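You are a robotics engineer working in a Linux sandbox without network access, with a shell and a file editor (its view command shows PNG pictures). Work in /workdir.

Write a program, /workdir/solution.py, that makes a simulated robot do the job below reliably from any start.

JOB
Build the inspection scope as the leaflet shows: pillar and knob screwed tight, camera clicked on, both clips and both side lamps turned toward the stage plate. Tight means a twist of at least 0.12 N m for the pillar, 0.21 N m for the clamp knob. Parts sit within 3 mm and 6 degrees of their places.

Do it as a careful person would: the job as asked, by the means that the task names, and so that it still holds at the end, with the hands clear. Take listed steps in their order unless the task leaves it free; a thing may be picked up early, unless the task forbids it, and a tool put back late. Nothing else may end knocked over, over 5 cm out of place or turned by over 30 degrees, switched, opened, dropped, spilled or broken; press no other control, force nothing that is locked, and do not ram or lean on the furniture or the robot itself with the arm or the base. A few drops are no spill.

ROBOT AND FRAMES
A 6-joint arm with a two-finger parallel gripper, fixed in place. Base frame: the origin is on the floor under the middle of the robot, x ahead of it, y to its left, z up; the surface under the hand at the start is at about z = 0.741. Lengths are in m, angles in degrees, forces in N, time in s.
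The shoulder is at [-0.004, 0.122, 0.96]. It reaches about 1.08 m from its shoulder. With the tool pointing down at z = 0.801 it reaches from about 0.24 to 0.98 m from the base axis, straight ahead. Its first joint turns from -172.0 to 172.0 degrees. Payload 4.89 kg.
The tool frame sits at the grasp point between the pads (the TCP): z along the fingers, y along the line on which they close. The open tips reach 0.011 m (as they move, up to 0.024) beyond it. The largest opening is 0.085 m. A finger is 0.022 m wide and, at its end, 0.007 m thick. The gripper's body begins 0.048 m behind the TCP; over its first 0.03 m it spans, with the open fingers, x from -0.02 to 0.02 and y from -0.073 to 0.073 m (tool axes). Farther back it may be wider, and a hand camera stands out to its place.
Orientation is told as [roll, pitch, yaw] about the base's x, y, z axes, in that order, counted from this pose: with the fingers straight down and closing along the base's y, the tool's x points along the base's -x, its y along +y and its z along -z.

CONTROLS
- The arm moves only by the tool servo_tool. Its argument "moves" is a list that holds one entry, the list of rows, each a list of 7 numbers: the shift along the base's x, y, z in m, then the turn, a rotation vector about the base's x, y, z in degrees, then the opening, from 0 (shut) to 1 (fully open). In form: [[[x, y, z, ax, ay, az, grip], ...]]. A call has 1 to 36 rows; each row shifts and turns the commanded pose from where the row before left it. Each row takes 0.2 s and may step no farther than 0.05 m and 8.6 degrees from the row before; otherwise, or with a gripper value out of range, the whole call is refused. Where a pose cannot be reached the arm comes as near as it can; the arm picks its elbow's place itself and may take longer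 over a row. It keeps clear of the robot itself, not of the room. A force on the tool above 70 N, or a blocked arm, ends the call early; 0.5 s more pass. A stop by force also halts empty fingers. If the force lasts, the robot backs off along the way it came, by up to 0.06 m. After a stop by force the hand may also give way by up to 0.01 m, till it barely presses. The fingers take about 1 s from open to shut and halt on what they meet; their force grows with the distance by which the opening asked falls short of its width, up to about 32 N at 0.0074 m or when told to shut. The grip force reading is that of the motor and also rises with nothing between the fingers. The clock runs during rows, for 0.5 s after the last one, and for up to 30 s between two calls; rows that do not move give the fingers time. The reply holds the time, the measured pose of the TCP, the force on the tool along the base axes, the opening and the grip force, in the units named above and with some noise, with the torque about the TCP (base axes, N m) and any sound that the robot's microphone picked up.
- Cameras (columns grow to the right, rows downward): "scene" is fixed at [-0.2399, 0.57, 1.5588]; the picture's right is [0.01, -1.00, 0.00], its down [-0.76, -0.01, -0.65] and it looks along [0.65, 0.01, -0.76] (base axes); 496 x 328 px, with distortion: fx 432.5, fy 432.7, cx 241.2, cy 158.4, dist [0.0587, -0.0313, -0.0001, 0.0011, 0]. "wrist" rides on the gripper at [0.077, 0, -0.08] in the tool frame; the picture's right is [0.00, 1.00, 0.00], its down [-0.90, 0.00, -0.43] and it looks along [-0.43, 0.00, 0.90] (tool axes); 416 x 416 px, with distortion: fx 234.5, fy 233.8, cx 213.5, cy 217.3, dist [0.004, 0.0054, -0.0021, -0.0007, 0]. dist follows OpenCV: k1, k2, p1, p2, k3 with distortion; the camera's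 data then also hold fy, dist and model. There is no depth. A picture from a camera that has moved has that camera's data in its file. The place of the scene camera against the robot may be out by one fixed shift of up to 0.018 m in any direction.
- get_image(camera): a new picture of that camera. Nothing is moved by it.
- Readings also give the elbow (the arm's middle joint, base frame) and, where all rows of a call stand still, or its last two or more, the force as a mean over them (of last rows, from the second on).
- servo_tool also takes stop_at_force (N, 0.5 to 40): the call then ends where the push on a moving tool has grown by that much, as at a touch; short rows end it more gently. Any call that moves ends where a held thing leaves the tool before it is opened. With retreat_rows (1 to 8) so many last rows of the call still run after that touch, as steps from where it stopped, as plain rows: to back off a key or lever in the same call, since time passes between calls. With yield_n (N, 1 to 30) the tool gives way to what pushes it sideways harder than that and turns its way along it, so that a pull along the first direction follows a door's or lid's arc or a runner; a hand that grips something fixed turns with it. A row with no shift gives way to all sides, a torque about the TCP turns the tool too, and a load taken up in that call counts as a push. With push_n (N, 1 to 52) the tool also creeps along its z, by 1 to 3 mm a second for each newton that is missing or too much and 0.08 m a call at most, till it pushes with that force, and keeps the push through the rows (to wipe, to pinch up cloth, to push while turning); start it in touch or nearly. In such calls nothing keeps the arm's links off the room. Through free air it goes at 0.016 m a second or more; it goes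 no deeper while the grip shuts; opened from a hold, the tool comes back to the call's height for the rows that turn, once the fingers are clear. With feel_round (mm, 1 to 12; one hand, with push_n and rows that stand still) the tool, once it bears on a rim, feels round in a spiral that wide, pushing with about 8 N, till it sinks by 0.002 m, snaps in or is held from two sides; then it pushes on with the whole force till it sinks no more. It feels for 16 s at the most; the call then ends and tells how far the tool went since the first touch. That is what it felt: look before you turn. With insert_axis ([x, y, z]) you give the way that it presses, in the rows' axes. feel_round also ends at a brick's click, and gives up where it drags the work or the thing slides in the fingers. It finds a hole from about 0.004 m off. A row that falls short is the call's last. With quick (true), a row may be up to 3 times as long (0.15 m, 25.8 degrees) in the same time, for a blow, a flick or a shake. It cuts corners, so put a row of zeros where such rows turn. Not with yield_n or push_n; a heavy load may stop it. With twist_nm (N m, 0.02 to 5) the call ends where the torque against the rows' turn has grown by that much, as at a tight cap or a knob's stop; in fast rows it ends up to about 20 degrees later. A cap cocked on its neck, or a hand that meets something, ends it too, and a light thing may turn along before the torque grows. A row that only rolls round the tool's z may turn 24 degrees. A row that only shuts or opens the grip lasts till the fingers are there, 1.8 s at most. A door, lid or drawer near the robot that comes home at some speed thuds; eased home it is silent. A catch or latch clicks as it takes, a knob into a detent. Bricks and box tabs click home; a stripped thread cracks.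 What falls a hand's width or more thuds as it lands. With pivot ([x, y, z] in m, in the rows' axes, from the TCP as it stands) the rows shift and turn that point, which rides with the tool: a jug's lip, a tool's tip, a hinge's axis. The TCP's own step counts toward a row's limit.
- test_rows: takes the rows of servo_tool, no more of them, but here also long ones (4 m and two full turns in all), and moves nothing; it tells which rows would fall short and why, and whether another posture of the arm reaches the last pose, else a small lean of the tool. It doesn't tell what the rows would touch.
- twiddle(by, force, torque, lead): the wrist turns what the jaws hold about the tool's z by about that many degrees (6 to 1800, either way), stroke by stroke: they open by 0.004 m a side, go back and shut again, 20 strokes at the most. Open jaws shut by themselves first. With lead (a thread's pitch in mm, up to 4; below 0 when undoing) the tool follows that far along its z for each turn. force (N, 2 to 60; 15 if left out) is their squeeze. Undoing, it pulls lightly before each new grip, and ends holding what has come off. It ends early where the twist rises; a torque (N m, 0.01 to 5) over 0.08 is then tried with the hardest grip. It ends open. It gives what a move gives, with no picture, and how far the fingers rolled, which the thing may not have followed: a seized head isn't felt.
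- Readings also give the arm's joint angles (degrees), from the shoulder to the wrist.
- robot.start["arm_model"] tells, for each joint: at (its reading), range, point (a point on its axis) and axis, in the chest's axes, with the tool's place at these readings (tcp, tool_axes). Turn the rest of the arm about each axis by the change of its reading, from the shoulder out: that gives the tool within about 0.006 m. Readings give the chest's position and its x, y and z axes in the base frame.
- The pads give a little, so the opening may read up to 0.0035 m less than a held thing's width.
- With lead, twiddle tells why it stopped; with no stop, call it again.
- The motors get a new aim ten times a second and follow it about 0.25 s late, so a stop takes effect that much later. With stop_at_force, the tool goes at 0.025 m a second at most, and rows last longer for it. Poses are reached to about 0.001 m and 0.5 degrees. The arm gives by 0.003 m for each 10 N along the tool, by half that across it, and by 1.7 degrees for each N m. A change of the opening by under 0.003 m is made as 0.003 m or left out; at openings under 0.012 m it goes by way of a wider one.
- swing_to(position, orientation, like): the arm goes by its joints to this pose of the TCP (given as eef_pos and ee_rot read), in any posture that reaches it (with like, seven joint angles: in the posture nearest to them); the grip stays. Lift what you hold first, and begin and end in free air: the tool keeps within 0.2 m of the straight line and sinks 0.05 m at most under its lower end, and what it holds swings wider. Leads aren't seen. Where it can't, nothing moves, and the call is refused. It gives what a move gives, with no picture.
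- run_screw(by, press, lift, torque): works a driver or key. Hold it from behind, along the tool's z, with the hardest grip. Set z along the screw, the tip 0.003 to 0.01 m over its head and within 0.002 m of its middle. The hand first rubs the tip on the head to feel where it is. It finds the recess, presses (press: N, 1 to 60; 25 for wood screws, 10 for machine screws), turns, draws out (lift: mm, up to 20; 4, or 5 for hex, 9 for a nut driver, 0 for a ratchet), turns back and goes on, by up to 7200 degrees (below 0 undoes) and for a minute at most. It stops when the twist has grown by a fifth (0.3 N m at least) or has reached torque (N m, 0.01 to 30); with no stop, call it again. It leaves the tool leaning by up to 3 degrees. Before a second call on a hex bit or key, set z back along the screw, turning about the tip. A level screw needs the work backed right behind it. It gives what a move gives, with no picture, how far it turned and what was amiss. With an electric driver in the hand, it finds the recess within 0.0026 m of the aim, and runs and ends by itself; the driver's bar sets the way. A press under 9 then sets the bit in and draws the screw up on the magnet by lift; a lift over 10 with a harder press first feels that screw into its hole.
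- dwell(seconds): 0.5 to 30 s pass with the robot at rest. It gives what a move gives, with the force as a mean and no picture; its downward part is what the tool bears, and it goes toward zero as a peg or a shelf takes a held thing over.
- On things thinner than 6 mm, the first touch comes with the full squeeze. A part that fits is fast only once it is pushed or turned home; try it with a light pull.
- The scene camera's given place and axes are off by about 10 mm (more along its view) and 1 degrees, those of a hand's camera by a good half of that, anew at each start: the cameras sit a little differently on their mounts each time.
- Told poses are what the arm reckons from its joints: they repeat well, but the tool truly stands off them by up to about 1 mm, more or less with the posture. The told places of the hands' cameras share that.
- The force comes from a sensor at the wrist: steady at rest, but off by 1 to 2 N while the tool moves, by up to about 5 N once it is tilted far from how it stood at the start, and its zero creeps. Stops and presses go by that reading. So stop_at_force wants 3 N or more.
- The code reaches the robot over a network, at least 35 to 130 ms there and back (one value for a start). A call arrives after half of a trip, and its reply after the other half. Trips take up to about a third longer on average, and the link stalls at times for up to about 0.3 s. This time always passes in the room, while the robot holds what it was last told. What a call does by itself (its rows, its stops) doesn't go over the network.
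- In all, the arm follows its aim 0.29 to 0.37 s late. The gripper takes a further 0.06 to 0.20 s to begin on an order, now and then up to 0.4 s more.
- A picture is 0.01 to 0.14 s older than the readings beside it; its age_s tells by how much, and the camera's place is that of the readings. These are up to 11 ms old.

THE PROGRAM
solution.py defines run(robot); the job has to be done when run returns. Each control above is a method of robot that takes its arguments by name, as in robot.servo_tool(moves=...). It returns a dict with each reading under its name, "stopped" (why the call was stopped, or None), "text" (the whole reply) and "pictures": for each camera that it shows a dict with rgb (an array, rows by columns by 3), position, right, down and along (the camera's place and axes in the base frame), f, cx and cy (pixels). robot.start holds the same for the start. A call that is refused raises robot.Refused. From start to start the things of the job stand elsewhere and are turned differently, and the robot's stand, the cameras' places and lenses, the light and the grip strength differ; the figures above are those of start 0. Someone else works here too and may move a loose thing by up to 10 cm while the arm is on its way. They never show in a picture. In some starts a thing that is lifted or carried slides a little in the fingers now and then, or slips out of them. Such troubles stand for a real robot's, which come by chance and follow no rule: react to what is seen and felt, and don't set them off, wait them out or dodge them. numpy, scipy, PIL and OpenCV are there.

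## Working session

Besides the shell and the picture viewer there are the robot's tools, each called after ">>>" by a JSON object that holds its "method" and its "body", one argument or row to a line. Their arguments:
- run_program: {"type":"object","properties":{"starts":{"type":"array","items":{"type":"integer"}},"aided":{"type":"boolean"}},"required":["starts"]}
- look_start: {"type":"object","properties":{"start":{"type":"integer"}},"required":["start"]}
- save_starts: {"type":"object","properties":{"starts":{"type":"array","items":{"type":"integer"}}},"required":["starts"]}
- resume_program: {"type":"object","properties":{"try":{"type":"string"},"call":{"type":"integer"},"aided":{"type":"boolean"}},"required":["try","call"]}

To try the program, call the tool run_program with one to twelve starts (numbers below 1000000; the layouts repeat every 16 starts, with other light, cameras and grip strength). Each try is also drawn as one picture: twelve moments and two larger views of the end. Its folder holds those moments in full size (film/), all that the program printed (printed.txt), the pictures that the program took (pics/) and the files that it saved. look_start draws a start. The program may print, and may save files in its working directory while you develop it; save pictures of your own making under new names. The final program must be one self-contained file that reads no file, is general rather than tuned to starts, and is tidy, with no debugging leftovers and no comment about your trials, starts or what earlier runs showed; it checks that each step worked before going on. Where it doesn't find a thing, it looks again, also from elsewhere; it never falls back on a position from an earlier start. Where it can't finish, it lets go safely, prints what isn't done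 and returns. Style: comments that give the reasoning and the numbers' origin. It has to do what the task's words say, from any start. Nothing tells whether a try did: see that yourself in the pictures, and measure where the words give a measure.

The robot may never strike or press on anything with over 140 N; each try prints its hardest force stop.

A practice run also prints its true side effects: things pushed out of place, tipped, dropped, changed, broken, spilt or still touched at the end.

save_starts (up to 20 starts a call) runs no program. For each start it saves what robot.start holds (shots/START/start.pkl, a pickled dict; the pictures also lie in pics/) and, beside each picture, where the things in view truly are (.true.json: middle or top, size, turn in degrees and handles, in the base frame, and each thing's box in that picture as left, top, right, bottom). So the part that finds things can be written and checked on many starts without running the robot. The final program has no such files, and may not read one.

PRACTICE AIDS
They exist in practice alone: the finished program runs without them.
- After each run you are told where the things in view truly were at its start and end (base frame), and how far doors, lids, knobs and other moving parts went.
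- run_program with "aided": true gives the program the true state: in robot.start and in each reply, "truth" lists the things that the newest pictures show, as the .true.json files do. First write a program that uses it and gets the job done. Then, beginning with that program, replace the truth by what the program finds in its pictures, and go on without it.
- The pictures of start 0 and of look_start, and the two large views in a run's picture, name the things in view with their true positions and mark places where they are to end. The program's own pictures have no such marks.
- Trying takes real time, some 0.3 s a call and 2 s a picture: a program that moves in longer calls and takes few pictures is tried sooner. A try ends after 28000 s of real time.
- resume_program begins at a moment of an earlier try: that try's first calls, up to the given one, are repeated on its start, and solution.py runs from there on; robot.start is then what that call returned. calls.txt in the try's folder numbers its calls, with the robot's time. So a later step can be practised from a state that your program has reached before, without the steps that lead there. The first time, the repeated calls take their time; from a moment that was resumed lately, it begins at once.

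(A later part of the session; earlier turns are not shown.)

```bash
cd /workdir && cat src/65_bench.py src/70_grasp.py
```

```text
# ---------------------------------------------------------------- what lies where

# The loose parts, the most telling first: what is found no longer passes for something else.
KIT = ("base", "pillar", "rod", "washer", "camera", "lens arm", "knob", "adapter", "ring lamp", "lens",
       "long sleeve", "plate", "short sleeve", "lamp", "lamp", "clip", "clip")
ROUND = {"pillar", "rod", "plate", "long sleeve", "short sleeve", "washer", "knob", "lens", "adapter"}

# The sides that a part may have down: as it is laid out, and besides that after a fall.
LAID_OUT = {"clip": [(0.25, 0, -1), Y, -Y], "lamp": [Y, -Y], "adapter": [-Z, X], "rod": [X]}
FALLEN = {"pillar": [X], "long sleeve": [X], "short sleeve": [X], "lens": [X, Z], "knob": [Z, X], "adapter": [Z],
          "camera": [X, Z], "clip": [(0.45, 0, 1)], "ring lamp": [Z], "lens arm": [Z]}

# Likenesses: a part scores 0.4 to 0.8, a shiny one at times 0.3; other things score under 0.35, a bare place under 0.17.
SURE, LIKELY, STILL_THERE, GONE = 0.5, 0.36, 0.27, 0.17


@functools.lru_cache(maxsize=None)
def rests_of(name, fallen):
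    """A part's resting poses, each with the yaws that look different."""
    shape, rests = SHAPES[name], []
    for down in LAID_OUT.get(name, [-Z]) + FALLEN.get(name, []) * fallen:
        rest = shape.resting(down)
        round_trip = 360 if abs(rest[2, 2]) < 0.999 else 1 if name in ROUND else 90 if name == "camera" else 360
        rests.append((rest, range(0, round_trip, 10 if shape.radius > 0.06 else 15)))
    return rests


class Bench:
    """Keeps track of the things on the bench."""
    OVERVIEW = ((0.40, -0.28), (0.17, -0.28), (-0.08, -0.28), (-0.32, -0.28), (-0.34, 0.04),
                (-0.12, -0.08), (0.12, -0.06), (0.33, 0.14), (0.38, -0.08))      # on the mat, round the leaflet

    def __init__(self, arm):
        self.arm = arm
        self.mat = self.leaflet = self.tint = None
        self.wall_margin = self.leaflet_margin = 0.045      # the fixed camera places things no better
        self.tray = self.base = self.held = None
        self.loose, self.built = [], []
        self.missing = [(name, None) for name in KIT]      # each with its last known place
        self._terrain = None, None

    # ------------------------------------------------------------ the map

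    def bodies(self):
        return [b for b in (self.tray, self.base, *self.built, *self.loose) if b]

    def around(self, body):
        """What may hide a body."""
        return neighbours(body, self.bodies() + [b for b in (self.held,) if b])

    def terrain(self, without=None):
        bodies = [Body(MAT, self.mat), Body(SURROUNDINGS, self.mat @ shift(x=-self.wall_margin))]
        bodies += [Body(LEAFLET_ROOM, self.leaflet @ shift(x, -self.leaflet_margin)) for x in (-self.leaflet_margin, self.leaflet_margin)]
        bodies += [b for b in self.bodies() if b is not without]
        unknown = max((SHAPES[name].corners[:, 2].max() + 0.01 for name, _ in self.missing), default=-1.0)
        key = unknown, np.array([b.T for b in bodies]).tobytes()
        if key != self._terrain[0]:
            self._terrain = key, Terrain(self.mat, bodies, unknown)
        return self._terrain[1]

    def ground(self):
        """The terrain of what a part may lie on."""
        return Terrain(self.mat, [Body(MAT, self.mat)] + [Body(SLABS[b.name], b.T) for b in (self.tray, self.base) if b])

    def ahead(self, point):
        """The tool pointing down at a point, with the roll joint in the middle of its range."""
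        x, y, _ = point - self.arm.kinematics.foot
        return turn(Z, np.degrees(np.arctan2(y, x)) - 10) @ DOWN

    # ------------------------------------------------------------ looking

    def look(self, target, distance, **how):
        view = self.arm.look(target, distance, self.terrain(), **how)
        return self.checked(view) if self.tint is not None else view

    def looks(self, targets, distance, **how):
        """Views of those of the targets that the arm can look at."""
        views = []
        for target in targets:
            try:
                views.append(self.look(target, distance, **{"like": self.ahead(target), **how}))
            except NoWay:
                continue
        return views

    def checked(self, view):
        """Paints a new view, and doubts whatever it ought to show and doesn't."""
        paint(view, self.tint)
        if self.held:
            self.held.T = view.tool @ self.arm.in_hand
        for body in [b for b in (self.base, *self.loose) if b]:
            points, others = apply(body.T, body.shape.sparse[::4]), self.around(body)
            shown = view.shows(view.project(points)) & (apply(inv(view.T), points)[:, 2] > 0.03)
            for other in others:
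                shown[shown] = ~other.hides(view.eye, points[shown])
            if shown.mean() > 0.6 and np.linalg.norm(view.eye - body.middle) < min(0.6, 16 * body.shape.radius):
                probe = Body(body.shape, body.T)
                fit(probe, [view], others, spread_about(pose(body.middle), body, 2, 3), reaches=(4, 2))
                body.doubted |= likeness(probe, [view], others) < GONE
        return view

    def overview(self):
        targets = [apply(self.mat, (x, y, 0)) for x, y in self.OVERVIEW]
        return self.looks(targets, 0.33, like=self.mat @ turn(Z, 90) @ DOWN, where=(0, -0.25), size=0.2)

    # ------------------------------------------------------------ the first survey

    def survey(self, scene):
        """Finds the mat in the fixed camera's view, then everything on it with the hand camera."""
        paint(scene, mat_tint([scene]))
        mat, _ = find_rectangle([scene], "teal", ["wood"], MAT_SIZE, shift(z=MAT_LEVEL), 1.4, 0.005, np.arange(180))
        self.mat = mat @ turn(Z, 180 * (mat[:3, 1] @ (mat[:3, 3] - self.arm.kinematics.foot) < 0))
        self.find_leaflet([scene], self.mat @ shift(-0.02, 0.15), 0.06)
        while self.wall_margin > 0 and not self.arm.is_free(self.terrain()):      # the arm can't be in the wall
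            self.wall_margin -= 0.01
        views = self.overview()
        pads = view_of_pads(views)
        self.remount(rough_mount(pads), views)
        self.tint = mat_tint(views)
        for view in views:
            paint(view, self.tint)
        self.find_mat(views)
        self.find_leaflet(views, self.leaflet, 0.03)
        self.wall_margin, self.leaflet_margin = 0.006, 0.004
        self.find_tray(views)
        self.take_stock(views, SURE, fallen=False)
        if self.base is None:
            self.recover("base")
        more = []
        for spin, lean, way in ((0, 30, -90), (-70, 35, 180), (-120, 0, 0), (0, 25, 90), (70, 35, 0), (120, 0, 0)):
            ahead = self.ahead(self.base.middle)
            like = turn(turn(Z, way)[:3, :3] @ -ahead[:3, 0], lean) @ turn(Z, spin) @ ahead
            more += self.looks([self.base.T[:3, 3]], 0.24, like=like, where=(0, -0.25), size=0.15)
        self.remount(fine_mount(self.arm.mount, pads, views + more, self.base, self.around(self.base)), views + more)
        self.base.T = aligned(self.base.T, Z)
        self.mat[2, 3] = self.leaflet[2, 3] = (self.base.T[2, 3] - 0.014 + MAT_LEVEL) / 2
        self.find_mat(views)
        self.find_tray(views + more)
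        for body in self.loose:
            self.settle(body, showing(body, views + more), 0.006)
        self.take_stock(views + more, SURE, fallen=False, examine=True)

    def remount(self, mount, views):
        self.arm.mount = mount
        for view in views:
            view.T = view.told @ mount
            view.blind = blind_spots(view, view.tool, view.opening)

    def find_mat(self, views):
        self.mat, _ = find_rectangle(views, "teal", ["wood"], MAT_SIZE, self.mat, 0.48, 0.002, np.arange(-3, 3.1, 0.25))

    def find_leaflet(self, views, about, reach):
        tries = [Body(LEAFLET, about @ shift(x, y)) for x in (-reach, 0, reach) for y in (-0.7 * reach, 0, 0.7 * reach)]
        weight = spread((reach / MM, reach / MM, 1), (0.5, 0.5, 10))
        self.leaflet = max(tries, key=lambda b: fit(b, views, weight=weight, reaches=(14, 8, 4, 2))).T

    def find_tray(self, views):
        T, share = find_rectangle(views, "tray", ["wood", "teal"], TRAY_SIZE, self.mat @ shift(z=0.005), 0.5, 0.003,
                                  np.arange(-90, 90, 1.5))
        if share > 0.5:
            tries = [Body(TRAY, T @ turn(Z, yaw), "tray") for yaw in (0, 180)]
            for body in tries:
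                fit(body, showing(body, views, 6), self.loose, spread((5, 5, 0.5), (0.1, 0.1, 2)), reaches=(5, 3, 2))
            self.tray = max(tries, key=lambda b: likeness(b, showing(b, views, 6), self.loose))

    # ------------------------------------------------------------ finding parts

    def finder(self, views, fallen):
        finder = Finder(views, self.mat)
        finder.explain(Body(LEAFLET_ROOM, self.leaflet))
        for body in self.bodies():
            finder.explain(body, slab=body is self.tray or body is self.base and fallen)
        return finder

    def take_stock(self, views, sure, fallen, examine=False, names=KIT):
        """Searches views for the missing parts. Unless they are sure, finds count only after a close look."""
        finder, ground = self.finder(views, fallen), self.ground()
        for entry in [entry for entry in self.missing if entry[0] in names]:
            name, shape = entry[0], SHAPES[entry[0]]
            found = finder.find(name, shape, rests_of(name, fallen), ground, 10 if name == "clip" else 4)
            if name in ON_TRAY and self.tray:
                home = Body(shape, self.tray.T @ pose(np.array(ON_TRAY[name]) * MM), name)
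                if self.settle(home, showing(home, views), 0.003) > 0.28:
                    home.likeness += 0.25                       # its holder speaks for it
                    found = sorted([home] + found, key=lambda b: -b.likeness)
            tried = []
            for body in found:
                if body.likeness < GONE + 0.05 or len(tried) == 4 * examine + 1:
                    break
                if all(np.linalg.norm(body.middle - place) > 0.02 for place in tried):
                    tried.append(body.middle)
                    if body.likeness > sure or examine and self.examine(body, fallen, LIKELY):
                        self.missing = [e for e in self.missing if e is not entry]
                        self.add(body)
                        finder.explain(body)
                        break

    def add(self, body):
        if body.name == "base":
            self.base = body
            for part in self.built:
                part.T = body.T @ part.seat
        else:
            self.loose.append(body)

    def lose(self, body):
        """Strikes a part from the map; it has to be searched for."""
        self.loose = [b for b in self.loose if b is not body]
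        self.base = None if body is self.base else self.base
        self.missing.append((body.name, body.middle))

    def recover(self, name):
        """Searches for a missing part: round its last place, all over, and then closely, strip by strip."""
        count = sum(n == name for n, _ in self.missing)
        near = next(place for n, place in self.missing if n == name)
        sweeps = [self.overview]
        if near is not None:
            middle = np.r_[near[:2], self.mat[2, 3]]
            ring = [middle + self.mat[:3, :3] @ (x, y, 0) for x, y in ((0, 0), (0.09, 0.05), (0, -0.1), (-0.09, 0.05))]
            sweeps.insert(0, lambda: self.looks(ring, 0.25, size=0.06))
        for y in (-0.27, -0.11, 0.05, 0.21):
            strip = [apply(self.mat, (x * np.sign(np.sin(20 * y)), y, 0)) for x in np.linspace(-0.42, 0.42, 6)]
            sweeps.append(lambda strip=strip: self.looks([p for p in strip if self.terrain().above(p) > -0.17], 0.2, size=0.05))
        for sweep in sweeps:
            views = sweep()
            if views:
                self.take_stock(views, 1, fallen=True, examine=True, names=[name])
            if sum(n == name for n, _ in self.missing) < count:
                return
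        raise Hopeless(f"the {name} is nowhere to be seen")

    def update(self):
        """Looks into every doubt, and finds whatever is missing."""
        for _ in range(40):
            doubted = next((b for b in (self.base, *self.loose) if b and b.doubted), None)
            if self.missing:
                self.recover(min(self.missing, key=lambda entry: KIT.index(entry[0]))[0])
            elif doubted is None:
                return
            elif not self.examine(doubted):
                self.lose(doubted)

    def settle(self, body, views, doubt):
        """Fits a body on the bench to views. Where it nearly rests on one of its sides, it rests quite so."""
        if not views:
            return 0.0
        riders = self.built if body.name == "base" else []
        for part in riders:
            part.T = body.T @ part.seat
        others = [b for b in self.around(body) if b not in riders]
        weight = spread_about(pose(body.middle), body, (4, 4, 1.2), (5, 5, 10))
        fit(body, views, others, weight, reaches=reaches_for(body, views, doubt), riders=riders)
        body.likeness = likeness(body, views, others + riders)
        free, lying = (body.likeness, body.T), tilt_of(body.T) > 3
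        rest = body.shape.resting(-body.T[2, :3]) if lying else np.eye(4)
        if tilt_of(body.T @ inv(rest)) < 15 and (body.name != "rod" or tilt_of(body.T) > 45):      # it leans in its holder
            level = aligned(body.T @ inv(rest), Z, apply(rest, body.shape.middle)) @ rest
            weight = spread_about(pose(body.middle), body, (4, 4, 1.2), (0.4, 0.4, 10) if lying else (0.05, 0.05, 10))
            fit(body, views, others, weight, level, (3, 2, 2), riders)
            body.likeness = likeness(body, views, others + riders)
            if lying and not riders and body.likeness < free[0] - 0.05:      # it leans on something
                body.likeness, body.T = free
        return body.likeness

    def examine(self, body, fallen=True, enough=STILL_THERE):
        """Looks closely at a body from two sides, or four if it is hard to make out, and fits it. Tells
        whether it is really there."""
        distance, size = 0.125 + body.shape.radius, body.shape.radius + 0.01 + 0.12 * (body.name == "base")
        views = []
        for _ in range(2):
            count = len(views)
            for right in (-0.3, 0.3):
                views += self.looks([body.middle], distance, like=None if views else self.ahead(body.middle),
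                                    where=(right, -0.25), apart=views, size=size)
            if len(views) > count and self.settle(body, views, 0.006) < SURE + 0.05 and body.name != "base":
                self.rescan(body, views, fallen)
            if not GONE < body.likeness < SURE + 0.03:
                break
        body.doubted, body.views = False, views
        return body.likeness > enough

    def rescan(self, body, views, fallen):
        """Tries all the ways in which a part may lie at about its place, and keeps the best."""
        ground, place = self.ground(), pose(body.middle)
        poses = [ground.carrying(body.shape, place @ turn(Z, yaw) @ rest) for rest, yaws in rests_of(body.name, fallen)
                 for yaw in np.arange(0, yaws.stop, 8)]
        best = body.likeness, body.T
        for T in scan(body.shape, poses, lattice(X, Y, 0.016, 0.0016), views, 6):
            body.T = T
            best = max(best, (self.settle(body, views, 0.003) - 0.02, body.T), key=lambda pair: pair[0])
        body.likeness, body.T = best


# ---------------------------------------------------------------- choosing a grasp

class Hold:
    """A line in a part, along the z of a frame, on which the pads may close; measures in mm.
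    flats: the only turns of the hand about it that meet flat sides squarely."""

    def __init__(self, low, high, width, frame=np.eye(4), flats=None, price=0.0):
        self.low, self.high, self.width, self.frame, self.flats, self.price = low, high, width, frame, flats, price


HOLDS = {
    "pillar": [Hold(45, 126, 20)], "rod": [Hold(50, 131, 8)], "plate": [Hold(0, 8, 57.8)], "washer": [Hold(0, 6, 30)],
    "long sleeve": [Hold(0, 60, 30)], "short sleeve": [Hold(0, 30, 30)], "knob": [Hold(13.5, 25.4, 32)],
    "lens": [Hold(48, 72.8, 46), Hold(74, 94, 34, price=0.5), Hold(0, 48, 38, price=1)],
    "camera": [Hold(6, 46, 46, flats=(0, 90, 180, 270))],
    "ring lamp": [Hold(0, 18, 21.6, shift(y=-0.03), (90, 270)), Hold(0, 18, 72, shift(y=-0.08), price=3)],
    "lens arm": [Hold(0, 22, 21.6, shift(y=-0.035), (90, 270)), Hold(0, 22, 52, shift(y=-0.08), price=3)],
    # The second holds of these serve to fetch a part that lies crosswise at the end of the reach.
    "clip": [Hold(8.5, 19.5, 11), Hold(16, 32, 0.9, shift(z=0.00785) @ turn(Y, 90), (90, 270), 6)],
    "lamp": [Hold(13, 37, 14.8), Hold(3.5, 17.7, 13.8, shift(0.0133, 0, 0.0674) @ turn(Y, 126.5), price=6)],
    "adapter": [Hold(16, 36, 32), Hold(-8, 8, 40, shift(z=0.02) @ turn(Y, 90), (90, 270), 4)],
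}
GAP = 10 * MM                     # the fingers open this much wider than the part

# Clearances to the side and below (mm) with the price of making do with them: for the fingers, and the rest.
FINGER_ROOM = ((3, 2.0, 0.0), (1, 1.5, 0.5), (1, 0.8, 1.5), (0, 0.6, 3.0))
HAND_ROOM = ((15, 10, 0.0), (7, 5, 0.7), (3, 3, 2.0))


class Grasp:
    """T: the tool's pose in the part's frame. contact: a frame at the middle of the touching line,
    with y along the closing line. back: how far the tool draws back to be clear of the part.
    start, goal: the part's poses where it is taken and where it is set down."""

    def __init__(self, T, contact, width, back, start, goal, cost):
        self.T, self.contact, self.width, self.back = T, contact, width, back
        self.start, self.goal, self.cost = start, goal, cost


def way_out(shape, T, width):
    return max(0.02, tip_reach(width) + 0.008 - apply(inv(T), shape.corners)[:, 2].min())


@functools.lru_cache(maxsize=None)
def placings(hold, lean):
    """Ways to lay the pads on a part with the tool leaning (toward the camera's far side): the tool's
    poses in the frame of the held line, the heights of contact, and prices, the best first."""
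    low, high, width = hold.low, hold.high, hold.width
    R = (turn(Y, lean) @ DOWN)[:3, :3]
    fine = 1.0 if width < 12 else 2.0
    asides = np.arange(-12, 13, fine) if lean else np.zeros(1)
    heights = np.arange(low - 10, high + 8, max(0.5 * fine if lean else 0.5, (high - low) / 25))
    tips = np.array([(u, 0, z) for u in asides for z in heights])
    line = np.linspace(low, high, 200)
    on_pad = (line[None, :, None] * Z - tips[:, None]) @ R
    touch = (np.abs(on_pad[..., 0]) < 10) & (on_pad[..., 2] < -0.5) & (on_pad[..., 2] > -35)
    length = touch.mean(1) * (high - low)
    good = length > min(4.5, 0.3 * (high - low))
    tips, touch, on_pad, length = tips[good], touch[good], on_pad[good], length[good]
    height = (touch * line).sum(1) / touch.sum(1)
    middle = (on_pad * touch[..., None]).sum(1) / touch.sum(1)[:, None]
    # A long touching line near the pad's middle holds best; a deep grasp only hides the part. With
    # less than 6 mm the pads' rounded ends ride up on the chamfer and squeeze the part out.
    price = (3 * np.maximum(1 - length / min(18, high - low), 0) + 2 * np.maximum(6 - length, 0) + np.abs(middle[:, 0]) / 12
             + np.maximum(2.5 + on_pad[..., 2].min(1, where=touch, initial=0) / 2.5, 0) * 2
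             + np.maximum(-middle[:, 2] - 11, 0) / 15)
    order = np.argsort(price)
    return poses_of(tips[order] * MM - R[:, 2] * tip_reach(width * MM), R), height[order] * MM, price[order]


def misses_part(shape, T, width):
    """Whether the hand touches the part with its pads only, both when shut and on its way in."""
    points = apply(inv(T), shape.sparse)
    points[:, 1] = np.abs(points[:, 1])
    swept = np.concatenate([points[::2] + Z * d for d in (0.004, 0.01, 0.018, 0.03, 0.045)])
    return all(box.distance(cloud).min() > (0.6 if k < 2 else 2.5) * MM
               for cloud, opening in ((points, width + 2 * MM), (swept, width + GAP))
               for k, box in enumerate(hand_boxes(round(opening * 1e4))))


def crowding(T, terrain, width):
    """The price of the tightness round the hand at each pose, open and shut; infinite where it doesn't fit."""
    total = np.zeros(len(T))
    for kind, rooms in enumerate((FINGER_ROOM, HAND_ROOM)):
        points = np.concatenate([hand_points(round(w / MM))[kind][::1 + kind] for w in (width, width + GAP)])
        price, left = np.full(len(T), np.inf), np.isfinite(total)
        for margin, height, cost in reversed(rooms):
            left[left] = terrain.clears(T[left], points[::9], margin, height)
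            left[left] = terrain.clears(T[left], points, margin, height)
            price[left] = cost
        total += price
    return total


def can_leave(kinematics, terrain, T, width, back):
    """Whether the open hand can come and go along its own axis."""
    path = np.array([T @ shift(z=-d) for d in np.linspace(0, back, 7)[1:]])
    fingers, rest = hand_points(round((width + GAP) / MM))
    return (terrain.clears(path, fingers, 1, 0.5).all() and terrain.clears(path, rest, 3, 3).all()
            and np.isfinite(kinematics.strain(path, terrain)).all())


def awkwardness(kinematics, terrain, T, rise):
    """The price of tool poses for the arm, there and so much higher, and of their lean and slant."""
    flat = T.reshape(-1, 4, 4)
    higher = flat.copy()
    higher[:, 2, 3] += rise
    lean, slant = np.degrees(np.arccos(np.clip(-flat[:, 2, 2], -1, 1))), np.degrees(np.arcsin(np.abs(flat[:, 2, 1]).clip(0, 1)))
    price = np.where((lean < 66) & (slant < 17), lean / 30 + np.maximum(lean - 48, 0) / 8 + slant / 8, np.inf)
    for poses in (flat, higher):
        some = np.isfinite(price)
        price[some] += kinematics.strain(poses[some], terrain) / 2 if some.any() else 0
    return price.reshape(T.shape[:-2])


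def choose_grasp(kinematics, terrain, name, starts, goals, rise, straight=False, via=()):
    """The best grasp that serves both to take a part at one of the starts and to set it down at one
    of the goals, all (pose, price); None if there is none. rise: from how high it has to come down.
    straight: along its axis only. via: poses that it must pass too. The terrain leaves the part out."""
    shape = SHAPES[name]
    ways = []
    for hold in HOLDS[name]:
        up = (starts[0][0] @ hold.frame)[2, :3]
        level = np.degrees(np.arctan2(up[1], up[0])) if abs(up[2]) < 0.999 else 0      # closes level
        turns = np.arange(0, 360, 15) if abs(up[2]) > 0.5 else np.add.outer((0, 180), (0, -7, 7, -14, 14)).ravel()
        ways += [(hold, a, lean) for a in hold.flats or level + turns for lean in range(-180, 180, 5)]
    frames = np.array([hold.frame @ turn(Z, a) for hold, a, _ in ways])
    rough = frames @ np.array([shift(z=max(hold.high - 12, (hold.low + hold.high) / 2) * MM) @ turn(Y, lean) @ DOWN
                               @ shift(z=-0.016) for hold, _, lean in ways])
    ends = [np.array([T for T, _ in end]) for end in (starts, goals)]
    usable = np.all([(end[0] @ rough)[:, 2, 2] < -0.35 for end in ends], axis=0)
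    ways, frames, rough = [way for way, u in zip(ways, usable) if u], frames[usable], rough[usable]
    if not ways:
        return None
    tools = [end[None] @ rough[:, None] for end in ends]
    prices = [awkwardness(kinematics, terrain, T, height) + np.array([price for _, price in end])
              for T, height, end in zip(tools, (0.03, rise), (starts, goals))]
    sight = tools[1][..., 2, :3] @ unit(LENS[:3, 3] - 0.03 * Z)        # how steeply the camera sees the part
    prices[1] += 1.5 * np.maximum(0.6 - sight, 0)
    if straight:                                                       # screwing is easiest along the axis
        prices[1] += np.where(tools[1][..., 2, 2] < -0.999, 0, 4)
        prices[1] += np.abs(kinematics.solve(tools[1].reshape(-1, 4, 4))[2].reshape(sight.shape)) / 100
    bounds, best = prices[0].min(1) + prices[1].min(1) + [hold.price for hold, _, _ in ways], None
    for k in np.argsort(bounds)[:np.isfinite(bounds).sum()]:
        limit = best.cost - 0.1 if best else np.inf
        if bounds[k] > limit - 0.2:
            break
        poses, heights, price = placings(ways[k][0], ways[k][2])
        poses, width = frames[k] @ poses, ways[k][0].width * MM
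        lever = (apply(frames[k], heights[:, None] * Z) - shape.mass_centre) @ ends[0][0][:2, :3].T
        price = price + bounds[k] + np.maximum(np.linalg.norm(lever, axis=1) - 0.025, 0) / 0.02      # its weight turns it
        chosen = np.zeros((2, len(poses)), int)
        for side, end in enumerate(ends):
            extra, least = prices[side][k] - prices[side][k].min(), np.full(len(poses), np.inf)
            for e in np.argsort(extra)[:min(14, np.isfinite(extra).sum())]:
                open_ = np.nonzero((price + extra[e] < limit) & (extra[e] < least - 0.05))[0]
                total = extra[e] + crowding(end[e] @ poses[open_], terrain, width)
                if np.isfinite(total).any():
                    T = poses[open_[total.argmin()]]
                    if can_leave(kinematics, terrain, end[e] @ T, width, way_out(shape, T, width)):
                        better = total < least[open_]
                        least[open_[better]], chosen[side, open_[better]] = total[better], e
            price = price + least
        for T in via:
            some = price < limit
            price[some] += crowding(T @ poses[some], terrain, width) / len(via)
        for i in np.argsort(price)[:(price < limit).sum()]:
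            start, goal = ends[0][chosen[0, i]], ends[1][chosen[1, i]]
            back = way_out(shape, poses[i], width)
            if misses_part(shape, poses[i], width) and all(can_leave(kinematics, terrain, T @ poses[i], width, back)
                                                           for T in (start, goal)):
                best = Grasp(poses[i], frames[k] @ shift(z=heights[i]), width, back, start, goal, price[i])
                break
    return best


def free_spots(terrain, mat, foot, count=4):
    """Places on the bare mat, far from everything and within easy reach."""
    bare = (np.abs(terrain.maps[0][::5, ::5]) < 0.5 * MM).astype(np.uint8)
    room = cv2.distanceTransform(bare, cv2.DIST_L2, 5) * 5 * MM
    rows, columns = np.indices(bare.shape)
    places = apply(mat, np.dstack([columns * 5 * MM + terrain.LOW[0], rows * 5 * MM + terrain.LOW[1], 0 * rows]))
    merit = np.minimum(room, 0.1) - 0.15 * np.abs(np.linalg.norm((places - foot)[..., :2], axis=2) - 0.65) - (room < 0.02)
    spots = []
    for _ in range(count):
        spots.append(places.reshape(-1, 3)[merit.argmax()])
        merit[np.linalg.norm(places - spots[-1], axis=2) < 0.07] -= 1
    return spots


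def stations(terrain, spots, name, rest, spin=360):
    """Poses, with prices, in which a part can be put down on the way, resting like this. spin: the step
    between the yaws of a round part that stands."""
    shape, found = SHAPES[name], []
    for spot in spots:
        for yaw in range(0, 360, spin if name in ROUND and abs(rest[2, 2]) > 0.999 else 20):
            T = pose(spot) @ turn(Z, yaw) @ rest
            under = apply(T, shape.sparse) * (1, 1, 0) + Z * spot[2]
            if terrain.above(under, 7).min() > -0.5 * MM:
                found.append((T, 0.0 if terrain.above(under, 25).min() > -0.5 * MM else 0.7))
    return found


def plan_move(kinematics, terrain, mat, body, goals, rise, straight):
    """The grasp for a part's next move: to one of the goals, or, where that is impossible or much
    harder, to a free spot from which it goes better. Gives the grasp, or None, and which of the two it is."""
    name, here = body.name, [(body.T, 0.0)]
    best = choose_grasp(kinematics, terrain, name, here, goals, rise, straight)
    final, price = True, best.cost if best else np.inf
    if price < (4 if straight else 5.5):
        return best, final
    spots = free_spots(terrain, mat, kinematics.foot)
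    rests = [body.shape.resting(-body.T[2, :3])]
    if name not in ("clip", "lamp", "rod") and tilt_of(body.T) > 20:
        rests.append(np.eye(4))
    for rest in rests:
        options = stations(terrain, spots, name, rest)
        for _ in range(4):
            second = options and choose_grasp(kinematics, terrain, name, options, goals, rise, straight)
            if not second or second.cost + 1.5 > price:
                break
            first = choose_grasp(kinematics, terrain, name, here, [(second.start, 0.0)] + [
                (second.start @ turn(Z, a), 0.0) for a in range(15, 360, 15) if name in ROUND], 0.03)
            if first and max(first.cost, second.cost) + 1.5 < price:
                best, final, price = first, False, max(first.cost, second.cost) + 1.5
                break
            options = [(T, p) for T, p in options if turn_between(T, second.start) > 25
                       or np.linalg.norm((T - second.start)[:3, 3]) > 0.06]
    if best is None and tilt_of(body.T) > 135:              # upside down: onto its side first
        options = stations(terrain, spots, name, body.shape.resting(X))
        best, final = options and choose_grasp(kinematics, terrain, name, here, options, 0.03), False
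    return best, final
```

```bash
cd /workdir && cat src/30_models.py src/75_steps.py src/80_hand.py
```

```text
# ---------------------------------------------------------------- the parts
# All measures in mm, fitted to close pictures of the parts. A part's z is its axis, from its foot.
# The base's frame lies on its top, with the label toward -y.

STAGE_AT, PILLAR_AT, ROD_AT = (0, -22, 0), (0, 58, 0), (0, 88, 0)
CLIPS_AT, LAMPS_AT = ((48, -22, 0), (-48, -22, 0)), ((68, 24, 0), (-68, 24, 0))


def arm_shape(colour, height, bore, outer):
    """The ring lamp and the lens arm: a ring 80 mm ahead of the pillar's eye, the rod's eye 30 mm behind."""
    return Shape([(colour, tube(bore, outer, 0, height, (0, -80, 0), 1)),
                  (colour, tube(10.4, 16, 0, height, chamfer=1)),
                  (colour, tube(4.4, 9, 0, height, (0, 30, 0), 1)),
                  (colour, block((-10.8, 10.8), (-77 + bore, -11.7), (0, height))),
                  (colour, block((-6, 6), (13, 24), (0, height)))], fused=True)


def lamp_shape():
    t = np.linspace(0, 1, 9)[:, None]
    knots = np.array([(0, 40), (0, 57.5), (0.8, 67.5), (13.3, 67.4)])
    neck = (1 - t) ** 3 * knots[0] + 3 * t * (1 - t) * ((1 - t) * knots[1] + t * knots[2]) + t ** 3 * knots[3]
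    return Shape([("black", lathe([(0, 0), (3.9, 0), (3.9, 13), (7.4, 13), (7.4, 37), (3, 40), (0, 40)])),
                  ("wire", hose(neck, 2.3)),
                  ("black", lathe([(0, 0), (3.5, 0), (6.9, 3.5), (6.9, 17.7), (0, 17.7)], (13.3, 0, 67.4), 126.5))])


SHAPES = {
    "base": Shape([("white", block((-84.6, 84.6), (-101.6, 101.6), (-14, 0), 13.7)),
                   ("white", tube(30.2, 33, 0, 3.2, STAGE_AT)),
                   ("wire", lathe([(0, 0), (4, 0), (4, 11), (3, 12), (0, 12)], PILLAR_AT)),
                   ("white", tube(4.3, 8, 0, 22, ROD_AT))]
                  + [("white", tube(3, 7, 0, 8, at)) for at in CLIPS_AT]
                  + [("black", tube(4.8, 9, 0, 14, at)) for at in LAMPS_AT]),
    "pillar": Shape([("steel", lathe([(0, 0), (10, 0), (10, 127), (9, 128), (3, 128), (3, 147.3),
                                      (2.3, 148), (0, 148)]))]),
    "rod": Shape([("wire", lathe([(0, 0), (4, 0), (4, 131.2), (3.2, 132), (0, 132)]))]),
    "plate": Shape([("black", lathe([(0, 0), (28.9, 0), (28.9, 8), (0, 8)]))]),
    "long sleeve": Shape([("black", tube(10.4, 15, 0, 60, chamfer=1))]),
    "short sleeve": Shape([("black", tube(10.4, 15, 0, 30, chamfer=1))]),
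    "clip": Shape([("steel", lathe([(0, 0), (2.3, 0), (2.3, 7.3), (5.5, 7.3), (5.5, 19.5), (4.8, 21.8), (0, 21.8)])),
                   ("wire", block((0, 32.1), (-4.5, 4.5), (7.4, 8.3)))]),
    "ring lamp": arm_shape("lit", 18, 22, 36),
    "lens arm": arm_shape("blue", 22, 19.4, 26),
    "washer": Shape([("steel", tube(3.8, 15, 0, 6, chamfer=1))]),
    "knob": Shape([("blue", lathe([(0, 0), (9, 0), (9, 13.5), (16, 13.5), (16, 25.4), (14.4, 27), (0, 27)]))]),
    "lamp": lamp_shape(),
    "lens": Shape([("black", lathe([(0, 0), (19, 0), (19, 48), (23, 48), (23, 72.8), (21.8, 74), (0, 74)])),
                   ("wire", tube(11.6, 17, 74, 94, chamfer=1))]),
    "adapter": Shape([("brass", lathe([(0, 0), (11, 0), (11, 16), (16, 16), (16, 36), (12, 36), (12, 40), (0, 40)]))]),
    "camera": Shape([("red", block((-23, 23), (-23, 23), (6, 46), 4)), ("black", tube(13, 17, 0, 6))]),
}

# The workplace, in the frame of the mat's top: x to the right, y to the back.
MAT_SIZE, MAT_THICKNESS, MAT_LEVEL = np.array([0.774, 0.636]), 3 * MM, 0.742
MAT = Shape([("teal", block((-387, 387), (-318, 318), (-3, 0)))], pitch=8)
TRAY = Shape([("tray", block((-121.8, 121.8), (-134.9, 134.9), (-5, 0), 6)), ("tray", tube(4.3, 7.4, 0, 22.4, (24, 100.4, 0)))]
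             + [("tray", tube(2.7, 6, 0, 9, (x, -109, 0))) for x in (-98, -24)]
             + [("tray", tube(4.2, 7.4, 0, 14, (x, -49, 0))) for x in (-98, -24)]
             + [("tray", lathe([(0, 0), (4, 0), (4, top), (0, top)], at)) for top, at in ((12, (87.7, 100.4, 0)), (7, (88, -109, 0)))])
TRAY_SIZE = (0.2436, 0.2698)
SLABS = {"tray": Shape([("tray", block((-121.8, 121.8), (-134.9, 134.9), (-5, 0)))], pitch=50),
         "base": Shape([("white", block((-84.6, 84.6), (-101.6, 101.6), (-14, 0)))], pitch=50)}
ON_TRAY = {"pillar": (87.7, 100.4, 0), "rod": (24, 100.4, 0), "washer": (88, -109, 7)}      # the kit's own places
LEAFLET = Shape([("white", apply(turn(X, -26), block((-210.5, 210.5), (0, 2), (0, 297))))], pitch=6)
LEAFLET_ROOM = Shape([("white", block((-214, 214), (y, 200), (0, min(2.05 * (y + 5), 270)))) for y in range(0, 130, 5)], pitch=40)
SURROUNDINGS = Shape([("wall", block((492, 700), (-700, 700), (0, 1500))),
                      ("other kit", block((-700, -470), (-700, 700), (0, 40)))], pitch=200)


# ---------------------------------------------------------------- the leaflet's steps

class Step:
    """A part's seat in the base's frame, in mm. rims: how far above its seat it meets each rim that
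    it has to pass; mate: the part with the lowest of them. drop: a thin part may be let go this far
    over its seat, since the tips can't follow it down. A screw has the torque that makes it tight
    (N m), its pitch, and the height over its seat at which its thread begins."""

    def __init__(self, name, at, z, rims, mate=None, yaw=0.0, drop=0.0, torque=0.0, pitch=0.0, thread=0.0):
        self.name, self.mate, self.drop = name, mate, drop * MM
        self.torque, self.pitch, self.thread = torque, pitch * MM, thread * MM
        self.seat = pose((np.array(at) + Z * z) * MM) @ turn(Z, yaw)
        self.rims = [rim * MM for rim in rims]


def toward_stage(at):
    return np.degrees(np.arctan2(STAGE_AT[1] - at[1], STAGE_AT[0] - at[0]))


STEPS = [Step("pillar", PILLAR_AT, 0, [12], torque=0.12, pitch=1.25, thread=5.5),
         Step("rod", ROD_AT, 0, [22]),
         Step("plate", STAGE_AT, 0, [3.2], drop=3.5),
         Step("long sleeve", PILLAR_AT, 0, [128], "pillar"),
         *(Step("clip", at, 0.7, [7.3], yaw=toward_stage(at)) for at in CLIPS_AT),
         Step("ring lamp", PILLAR_AT, 60, [72, 68], "pillar"),
         Step("short sleeve", PILLAR_AT, 78, [50], "pillar"),
         Step("lens arm", PILLAR_AT, 108, [24, 20], "pillar"),
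         Step("washer", PILLAR_AT, 130, [18], "pillar", drop=6),
         Step("knob", PILLAR_AT, 136, [12], "pillar", torque=0.21, pitch=1.0, thread=6.5),
         *(Step("lamp", at, 1.5, [12.5], yaw=toward_stage(at)) for at in LAMPS_AT),
         Step("lens", STAGE_AT, 82, [48], "lens arm"),
         Step("adapter", STAGE_AT, 158, [18], "lens"),
         Step("camera", STAGE_AT, 194, [6], "adapter")]

# These can still be turned in their seats, and are if they are off by more than so many degrees:
# half the 6 allowed, or what moves an arm's ring by 2 mm.
SWIVELS = {"clip": 2.5, "lamp": 3, "camera": 3, "ring lamp": 1.5, "lens arm": 1.5}


# ---------------------------------------------------------------- taking, carrying and letting go

class Hand:
    """Handles one part at a time, and keeps track of how it sits between the pads."""

    def __init__(self, arm, bench):
        self.arm, self.bench, self.grasp = arm, bench, None

    @property
    def part(self):
        """The pose of the held part."""
        return self.arm.tool @ self.arm.in_hand

    def holding(self):
        """Empty fingers shut fully. The pads give, so a held part reads up to 3.5 mm too thin."""
        return self.arm.opening > self.grasp.width / 3 - MM

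    def move(self, T, step=0.015, rest=0, **options):
        """Takes the held part straight to a pose. Gives the reason for a stop by force, if any."""
        stop = self.arm.line(T @ inv(self.arm.in_hand), step, rest, **options)
        if not self.holding():
            raise Trouble("it slipped out")
        return stop

    def take(self, body, grasp):
        """Shuts the fingers on a part, after a last look from just over it."""
        arm, bench = self.arm, self.bench
        arm.grip(grasp.width + GAP)
        arm.travel(body.T @ grasp.T @ shift(z=-grasp.back), bench.terrain())
        view = bench.checked(arm.picture())
        if any(b.doubted for b in [body] + neighbours(body, bench.loose, 0.05)):
            raise Trouble("things have moved")
        fit(body, [view], bench.around(body), spread_about(pose(body.middle), body, (1, 1, 0.3), (0.1, 0.1, 1)), reaches=(4, 2, 2))
        self.grasp, goal = grasp, body.T @ grasp.T
        arm.recentre()
        arm.line(goal @ shift(z=-grasp.back + 0.004), rest=2)
        arm.recentre()
        stop = arm.line(goal @ shift(z=-0.005), 0.005, rest=2, stop_at_force=6)
        stop = stop or arm.line(goal, 0.0012, rest=2, stop_at_force=4)
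        if not stop or np.linalg.norm((arm.tool - goal)[:3, 3]) < 2 * MM:
            if stop:
                arm.line(moved(arm.aim, Z * 0.8 * MM))
            arm.grip(0, rest=2)
        if not -4.5 * MM < arm.opening - grasp.width < 3 * MM:
            body.doubted = True
            self.draw_back()
            raise Trouble("the grasp missed")
        # The pads centre the part and turn it square to them.
        contact = inv(arm.tool) @ body.T @ grasp.contact @ turn(X, -90)
        contact = aligned(moved(contact, -Y * contact[1, 3]), Y) @ turn(X, 90)
        self.seat(contact @ inv(grasp.contact), body)
        bench.loose = [b for b in bench.loose if b is not body]
        bench.built = [b for b in bench.built if b is not body]
        bench.held = body

    def seat(self, in_hand, body):
        self.arm.in_hand, self.arm.load = in_hand, apply(in_hand, body.shape.sparse)

    def rise_for(self, T):
        """How far the part has to be raised from a pose to be clear of everything by 15 mm."""
        return max(0.0, 0.015 - self.bench.terrain().above(apply(T, self.bench.held.shape.sparse), 7).min())

    def lift(self):
        """Raises the part clear of everything. Tells whether it came along."""
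        arm = self.arm
        stop = arm.line(moved(arm.aim, Z * self.rise_for(self.part)), 0.005, rest=4, stop_at_force=25)
        if stop or not self.holding():
            return False
        self.sight(self.bench.checked(arm.picture()))
        return True

    def sight(self, view):
        """Fits the held part. One view tells little about depth, so the fit is held to what can happen:
        the part slides down the pads, turns about their line, and a pin turns about its own."""
        body, arm = self.bench.held, self.arm
        others = self.bench.around(body)
        believed = view.tool @ arm.in_hand
        contact = believed @ self.grasp.contact
        across = unit(np.cross(view.tool[:3, 1], Z))
        pads = pose(contact[:3, 3], np.c_[across, view.tool[:3, 1], np.cross(across, view.tool[:3, 1])])

        def attempt(T, mm, degrees):
            body.T = T
            weight = (spread_about(T @ inv(believed) @ pads, body, (0.4, 0.4, mm), np.inf)
                      + spread_about(T @ self.grasp.contact, body, np.inf, (0.3, degrees, 3)))
            fit(body, [view], others, weight, reaches=(5, 3, 2, 2))
            return sharpness(body, [view], others), body.T

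        best = near = attempt(believed, 0.5, 1.5)
        if near[0] < SURE or np.linalg.norm((near[1] @ self.grasp.contact - contact)[:3, 3]) > 0.8 * MM:
            poses = [contact @ turn(Y, a) @ inv(self.grasp.contact) for a in range(-40, 41, 4)]
            shifts = np.arange(-0.02, 0.0121, MM)[:, None] * pads[:3, 2]
            for T in [near[1]] + scan(body.shape, poses, shifts, [view], 4):
                score, T = attempt(T, 3, 5)
                jump = np.abs(apply(T, body.shape.corners) - apply(near[1], body.shape.corners)).max()
                if score > max(0.4, best[0], near[0] + min(0.12, 0.03 * jump / MM)):      # a far jump needs more proof
                    best = score, T
        body.likeness, body.T = best if best[0] > GONE else (best[0], believed)
        self.seat(inv(view.tool) @ body.T, body)
        if abs(arm.opening - self.grasp.width) > 4 * MM:      # the pads have slid to a thinner place
            self.grasp.width = arm.opening

    def as_planned(self):
        """Whether the part still sits in the hand about as it was taken."""
        S = self.arm.in_hand @ self.grasp.T
        return np.linalg.norm(S[:3, 3]) < 1.5 * MM and angle_between(self.arm.in_hand[:3, 2], self.grasp.T[2, :3]) < 2.5

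    def suited(self, places, rise):
        """Of places (pose, price), the best for the part as it now sits in the hand; None if none will do."""
        terrain, kinematics, width = self.bench.terrain(), self.arm.kinematics, self.grasp.width
        if not places:
            return None
        tools = np.array([T for T, _ in places]) @ inv(self.arm.in_hand)
        price = awkwardness(kinematics, terrain, tools, rise) + [price for _, price in places]
        some = np.isfinite(price)
        price[some] += crowding(tools[some], terrain, width)
        return next((places[k][0] for k in np.argsort(price)[:np.isfinite(price).sum()]
                     if can_leave(kinematics, terrain, tools[k], width, self.grasp.back)), None)

    def carry(self, T):
        """Takes the part to above a pose."""
        self.arm.travel(moved(T, Z * self.rise_for(T)) @ inv(self.arm.in_hand), self.bench.terrain())
        if not self.holding():
            raise Trouble("it slipped out")
        self.arm.recentre()

    def set_down(self, T):
        """Puts the part on the mat, by touch."""
        self.carry(T)
        self.sight(self.bench.checked(self.arm.picture()))
        if not self.as_planned():
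            T = self.suited([(T, 0.0)], 0.02)
        if T is None:
            raise Trouble("it has shifted in the fingers")
        if not self.move(moved(T, Z * 0.004), 0.005, rest=2, stop_at_force=5):
            self.move(moved(T, -Z * 0.004), 0.0008, rest=2, stop_at_force=3.5)
        self.bench.loose.append(self.let_go())

    def park(self):
        """Puts the part down on a free spot, in whichever way its place in the hand allows."""
        body, terrain = self.bench.held, self.bench.terrain()
        spots = free_spots(terrain, self.bench.mat, self.arm.kinematics.foot)
        rests = [rest for rest, _ in rests_of(body.name, True)]
        T = self.suited([(T, price + 2 * k) for k, rest in enumerate(rests)
                         for T, price in stations(terrain, spots, body.name, rest, 20)], 0.02)
        if T is None:
            T = pose(spots[0], self.part[:3, :3])
            T = moved(T, Z * (spots[0][2] - apply(T, body.shape.corners)[:, 2].min()))
        self.grasp.T = inv(self.arm.in_hand)
        self.set_down(T)

    def let_go(self):
        body, self.bench.held = self.bench.held, None
        body.T = self.part
        self.arm.load = np.zeros((0, 3))
        self.draw_back(way_out(body.shape, inv(self.arm.in_hand), self.grasp.width))
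        return body

    def draw_back(self, back=None):
        """Opens the fingers and takes them off the part along the tool's axis."""
        arm = self.arm
        arm.grip(self.grasp.width + GAP, rest=2)
        if arm.line(arm.aim @ shift(z=-(back or self.grasp.back)), 0.005, rest=1, stop_at_force=15):
            arm.line(moved(arm.aim, Z * 0.03), 0.005, stop_at_force=25)


def turned(T, axis, degrees, sink=0.0):
    """A pose turned about the z of the frame axis, and lowered along it."""
    return axis @ turn(Z, degrees) @ shift(z=-sink) @ inv(axis) @ T
```

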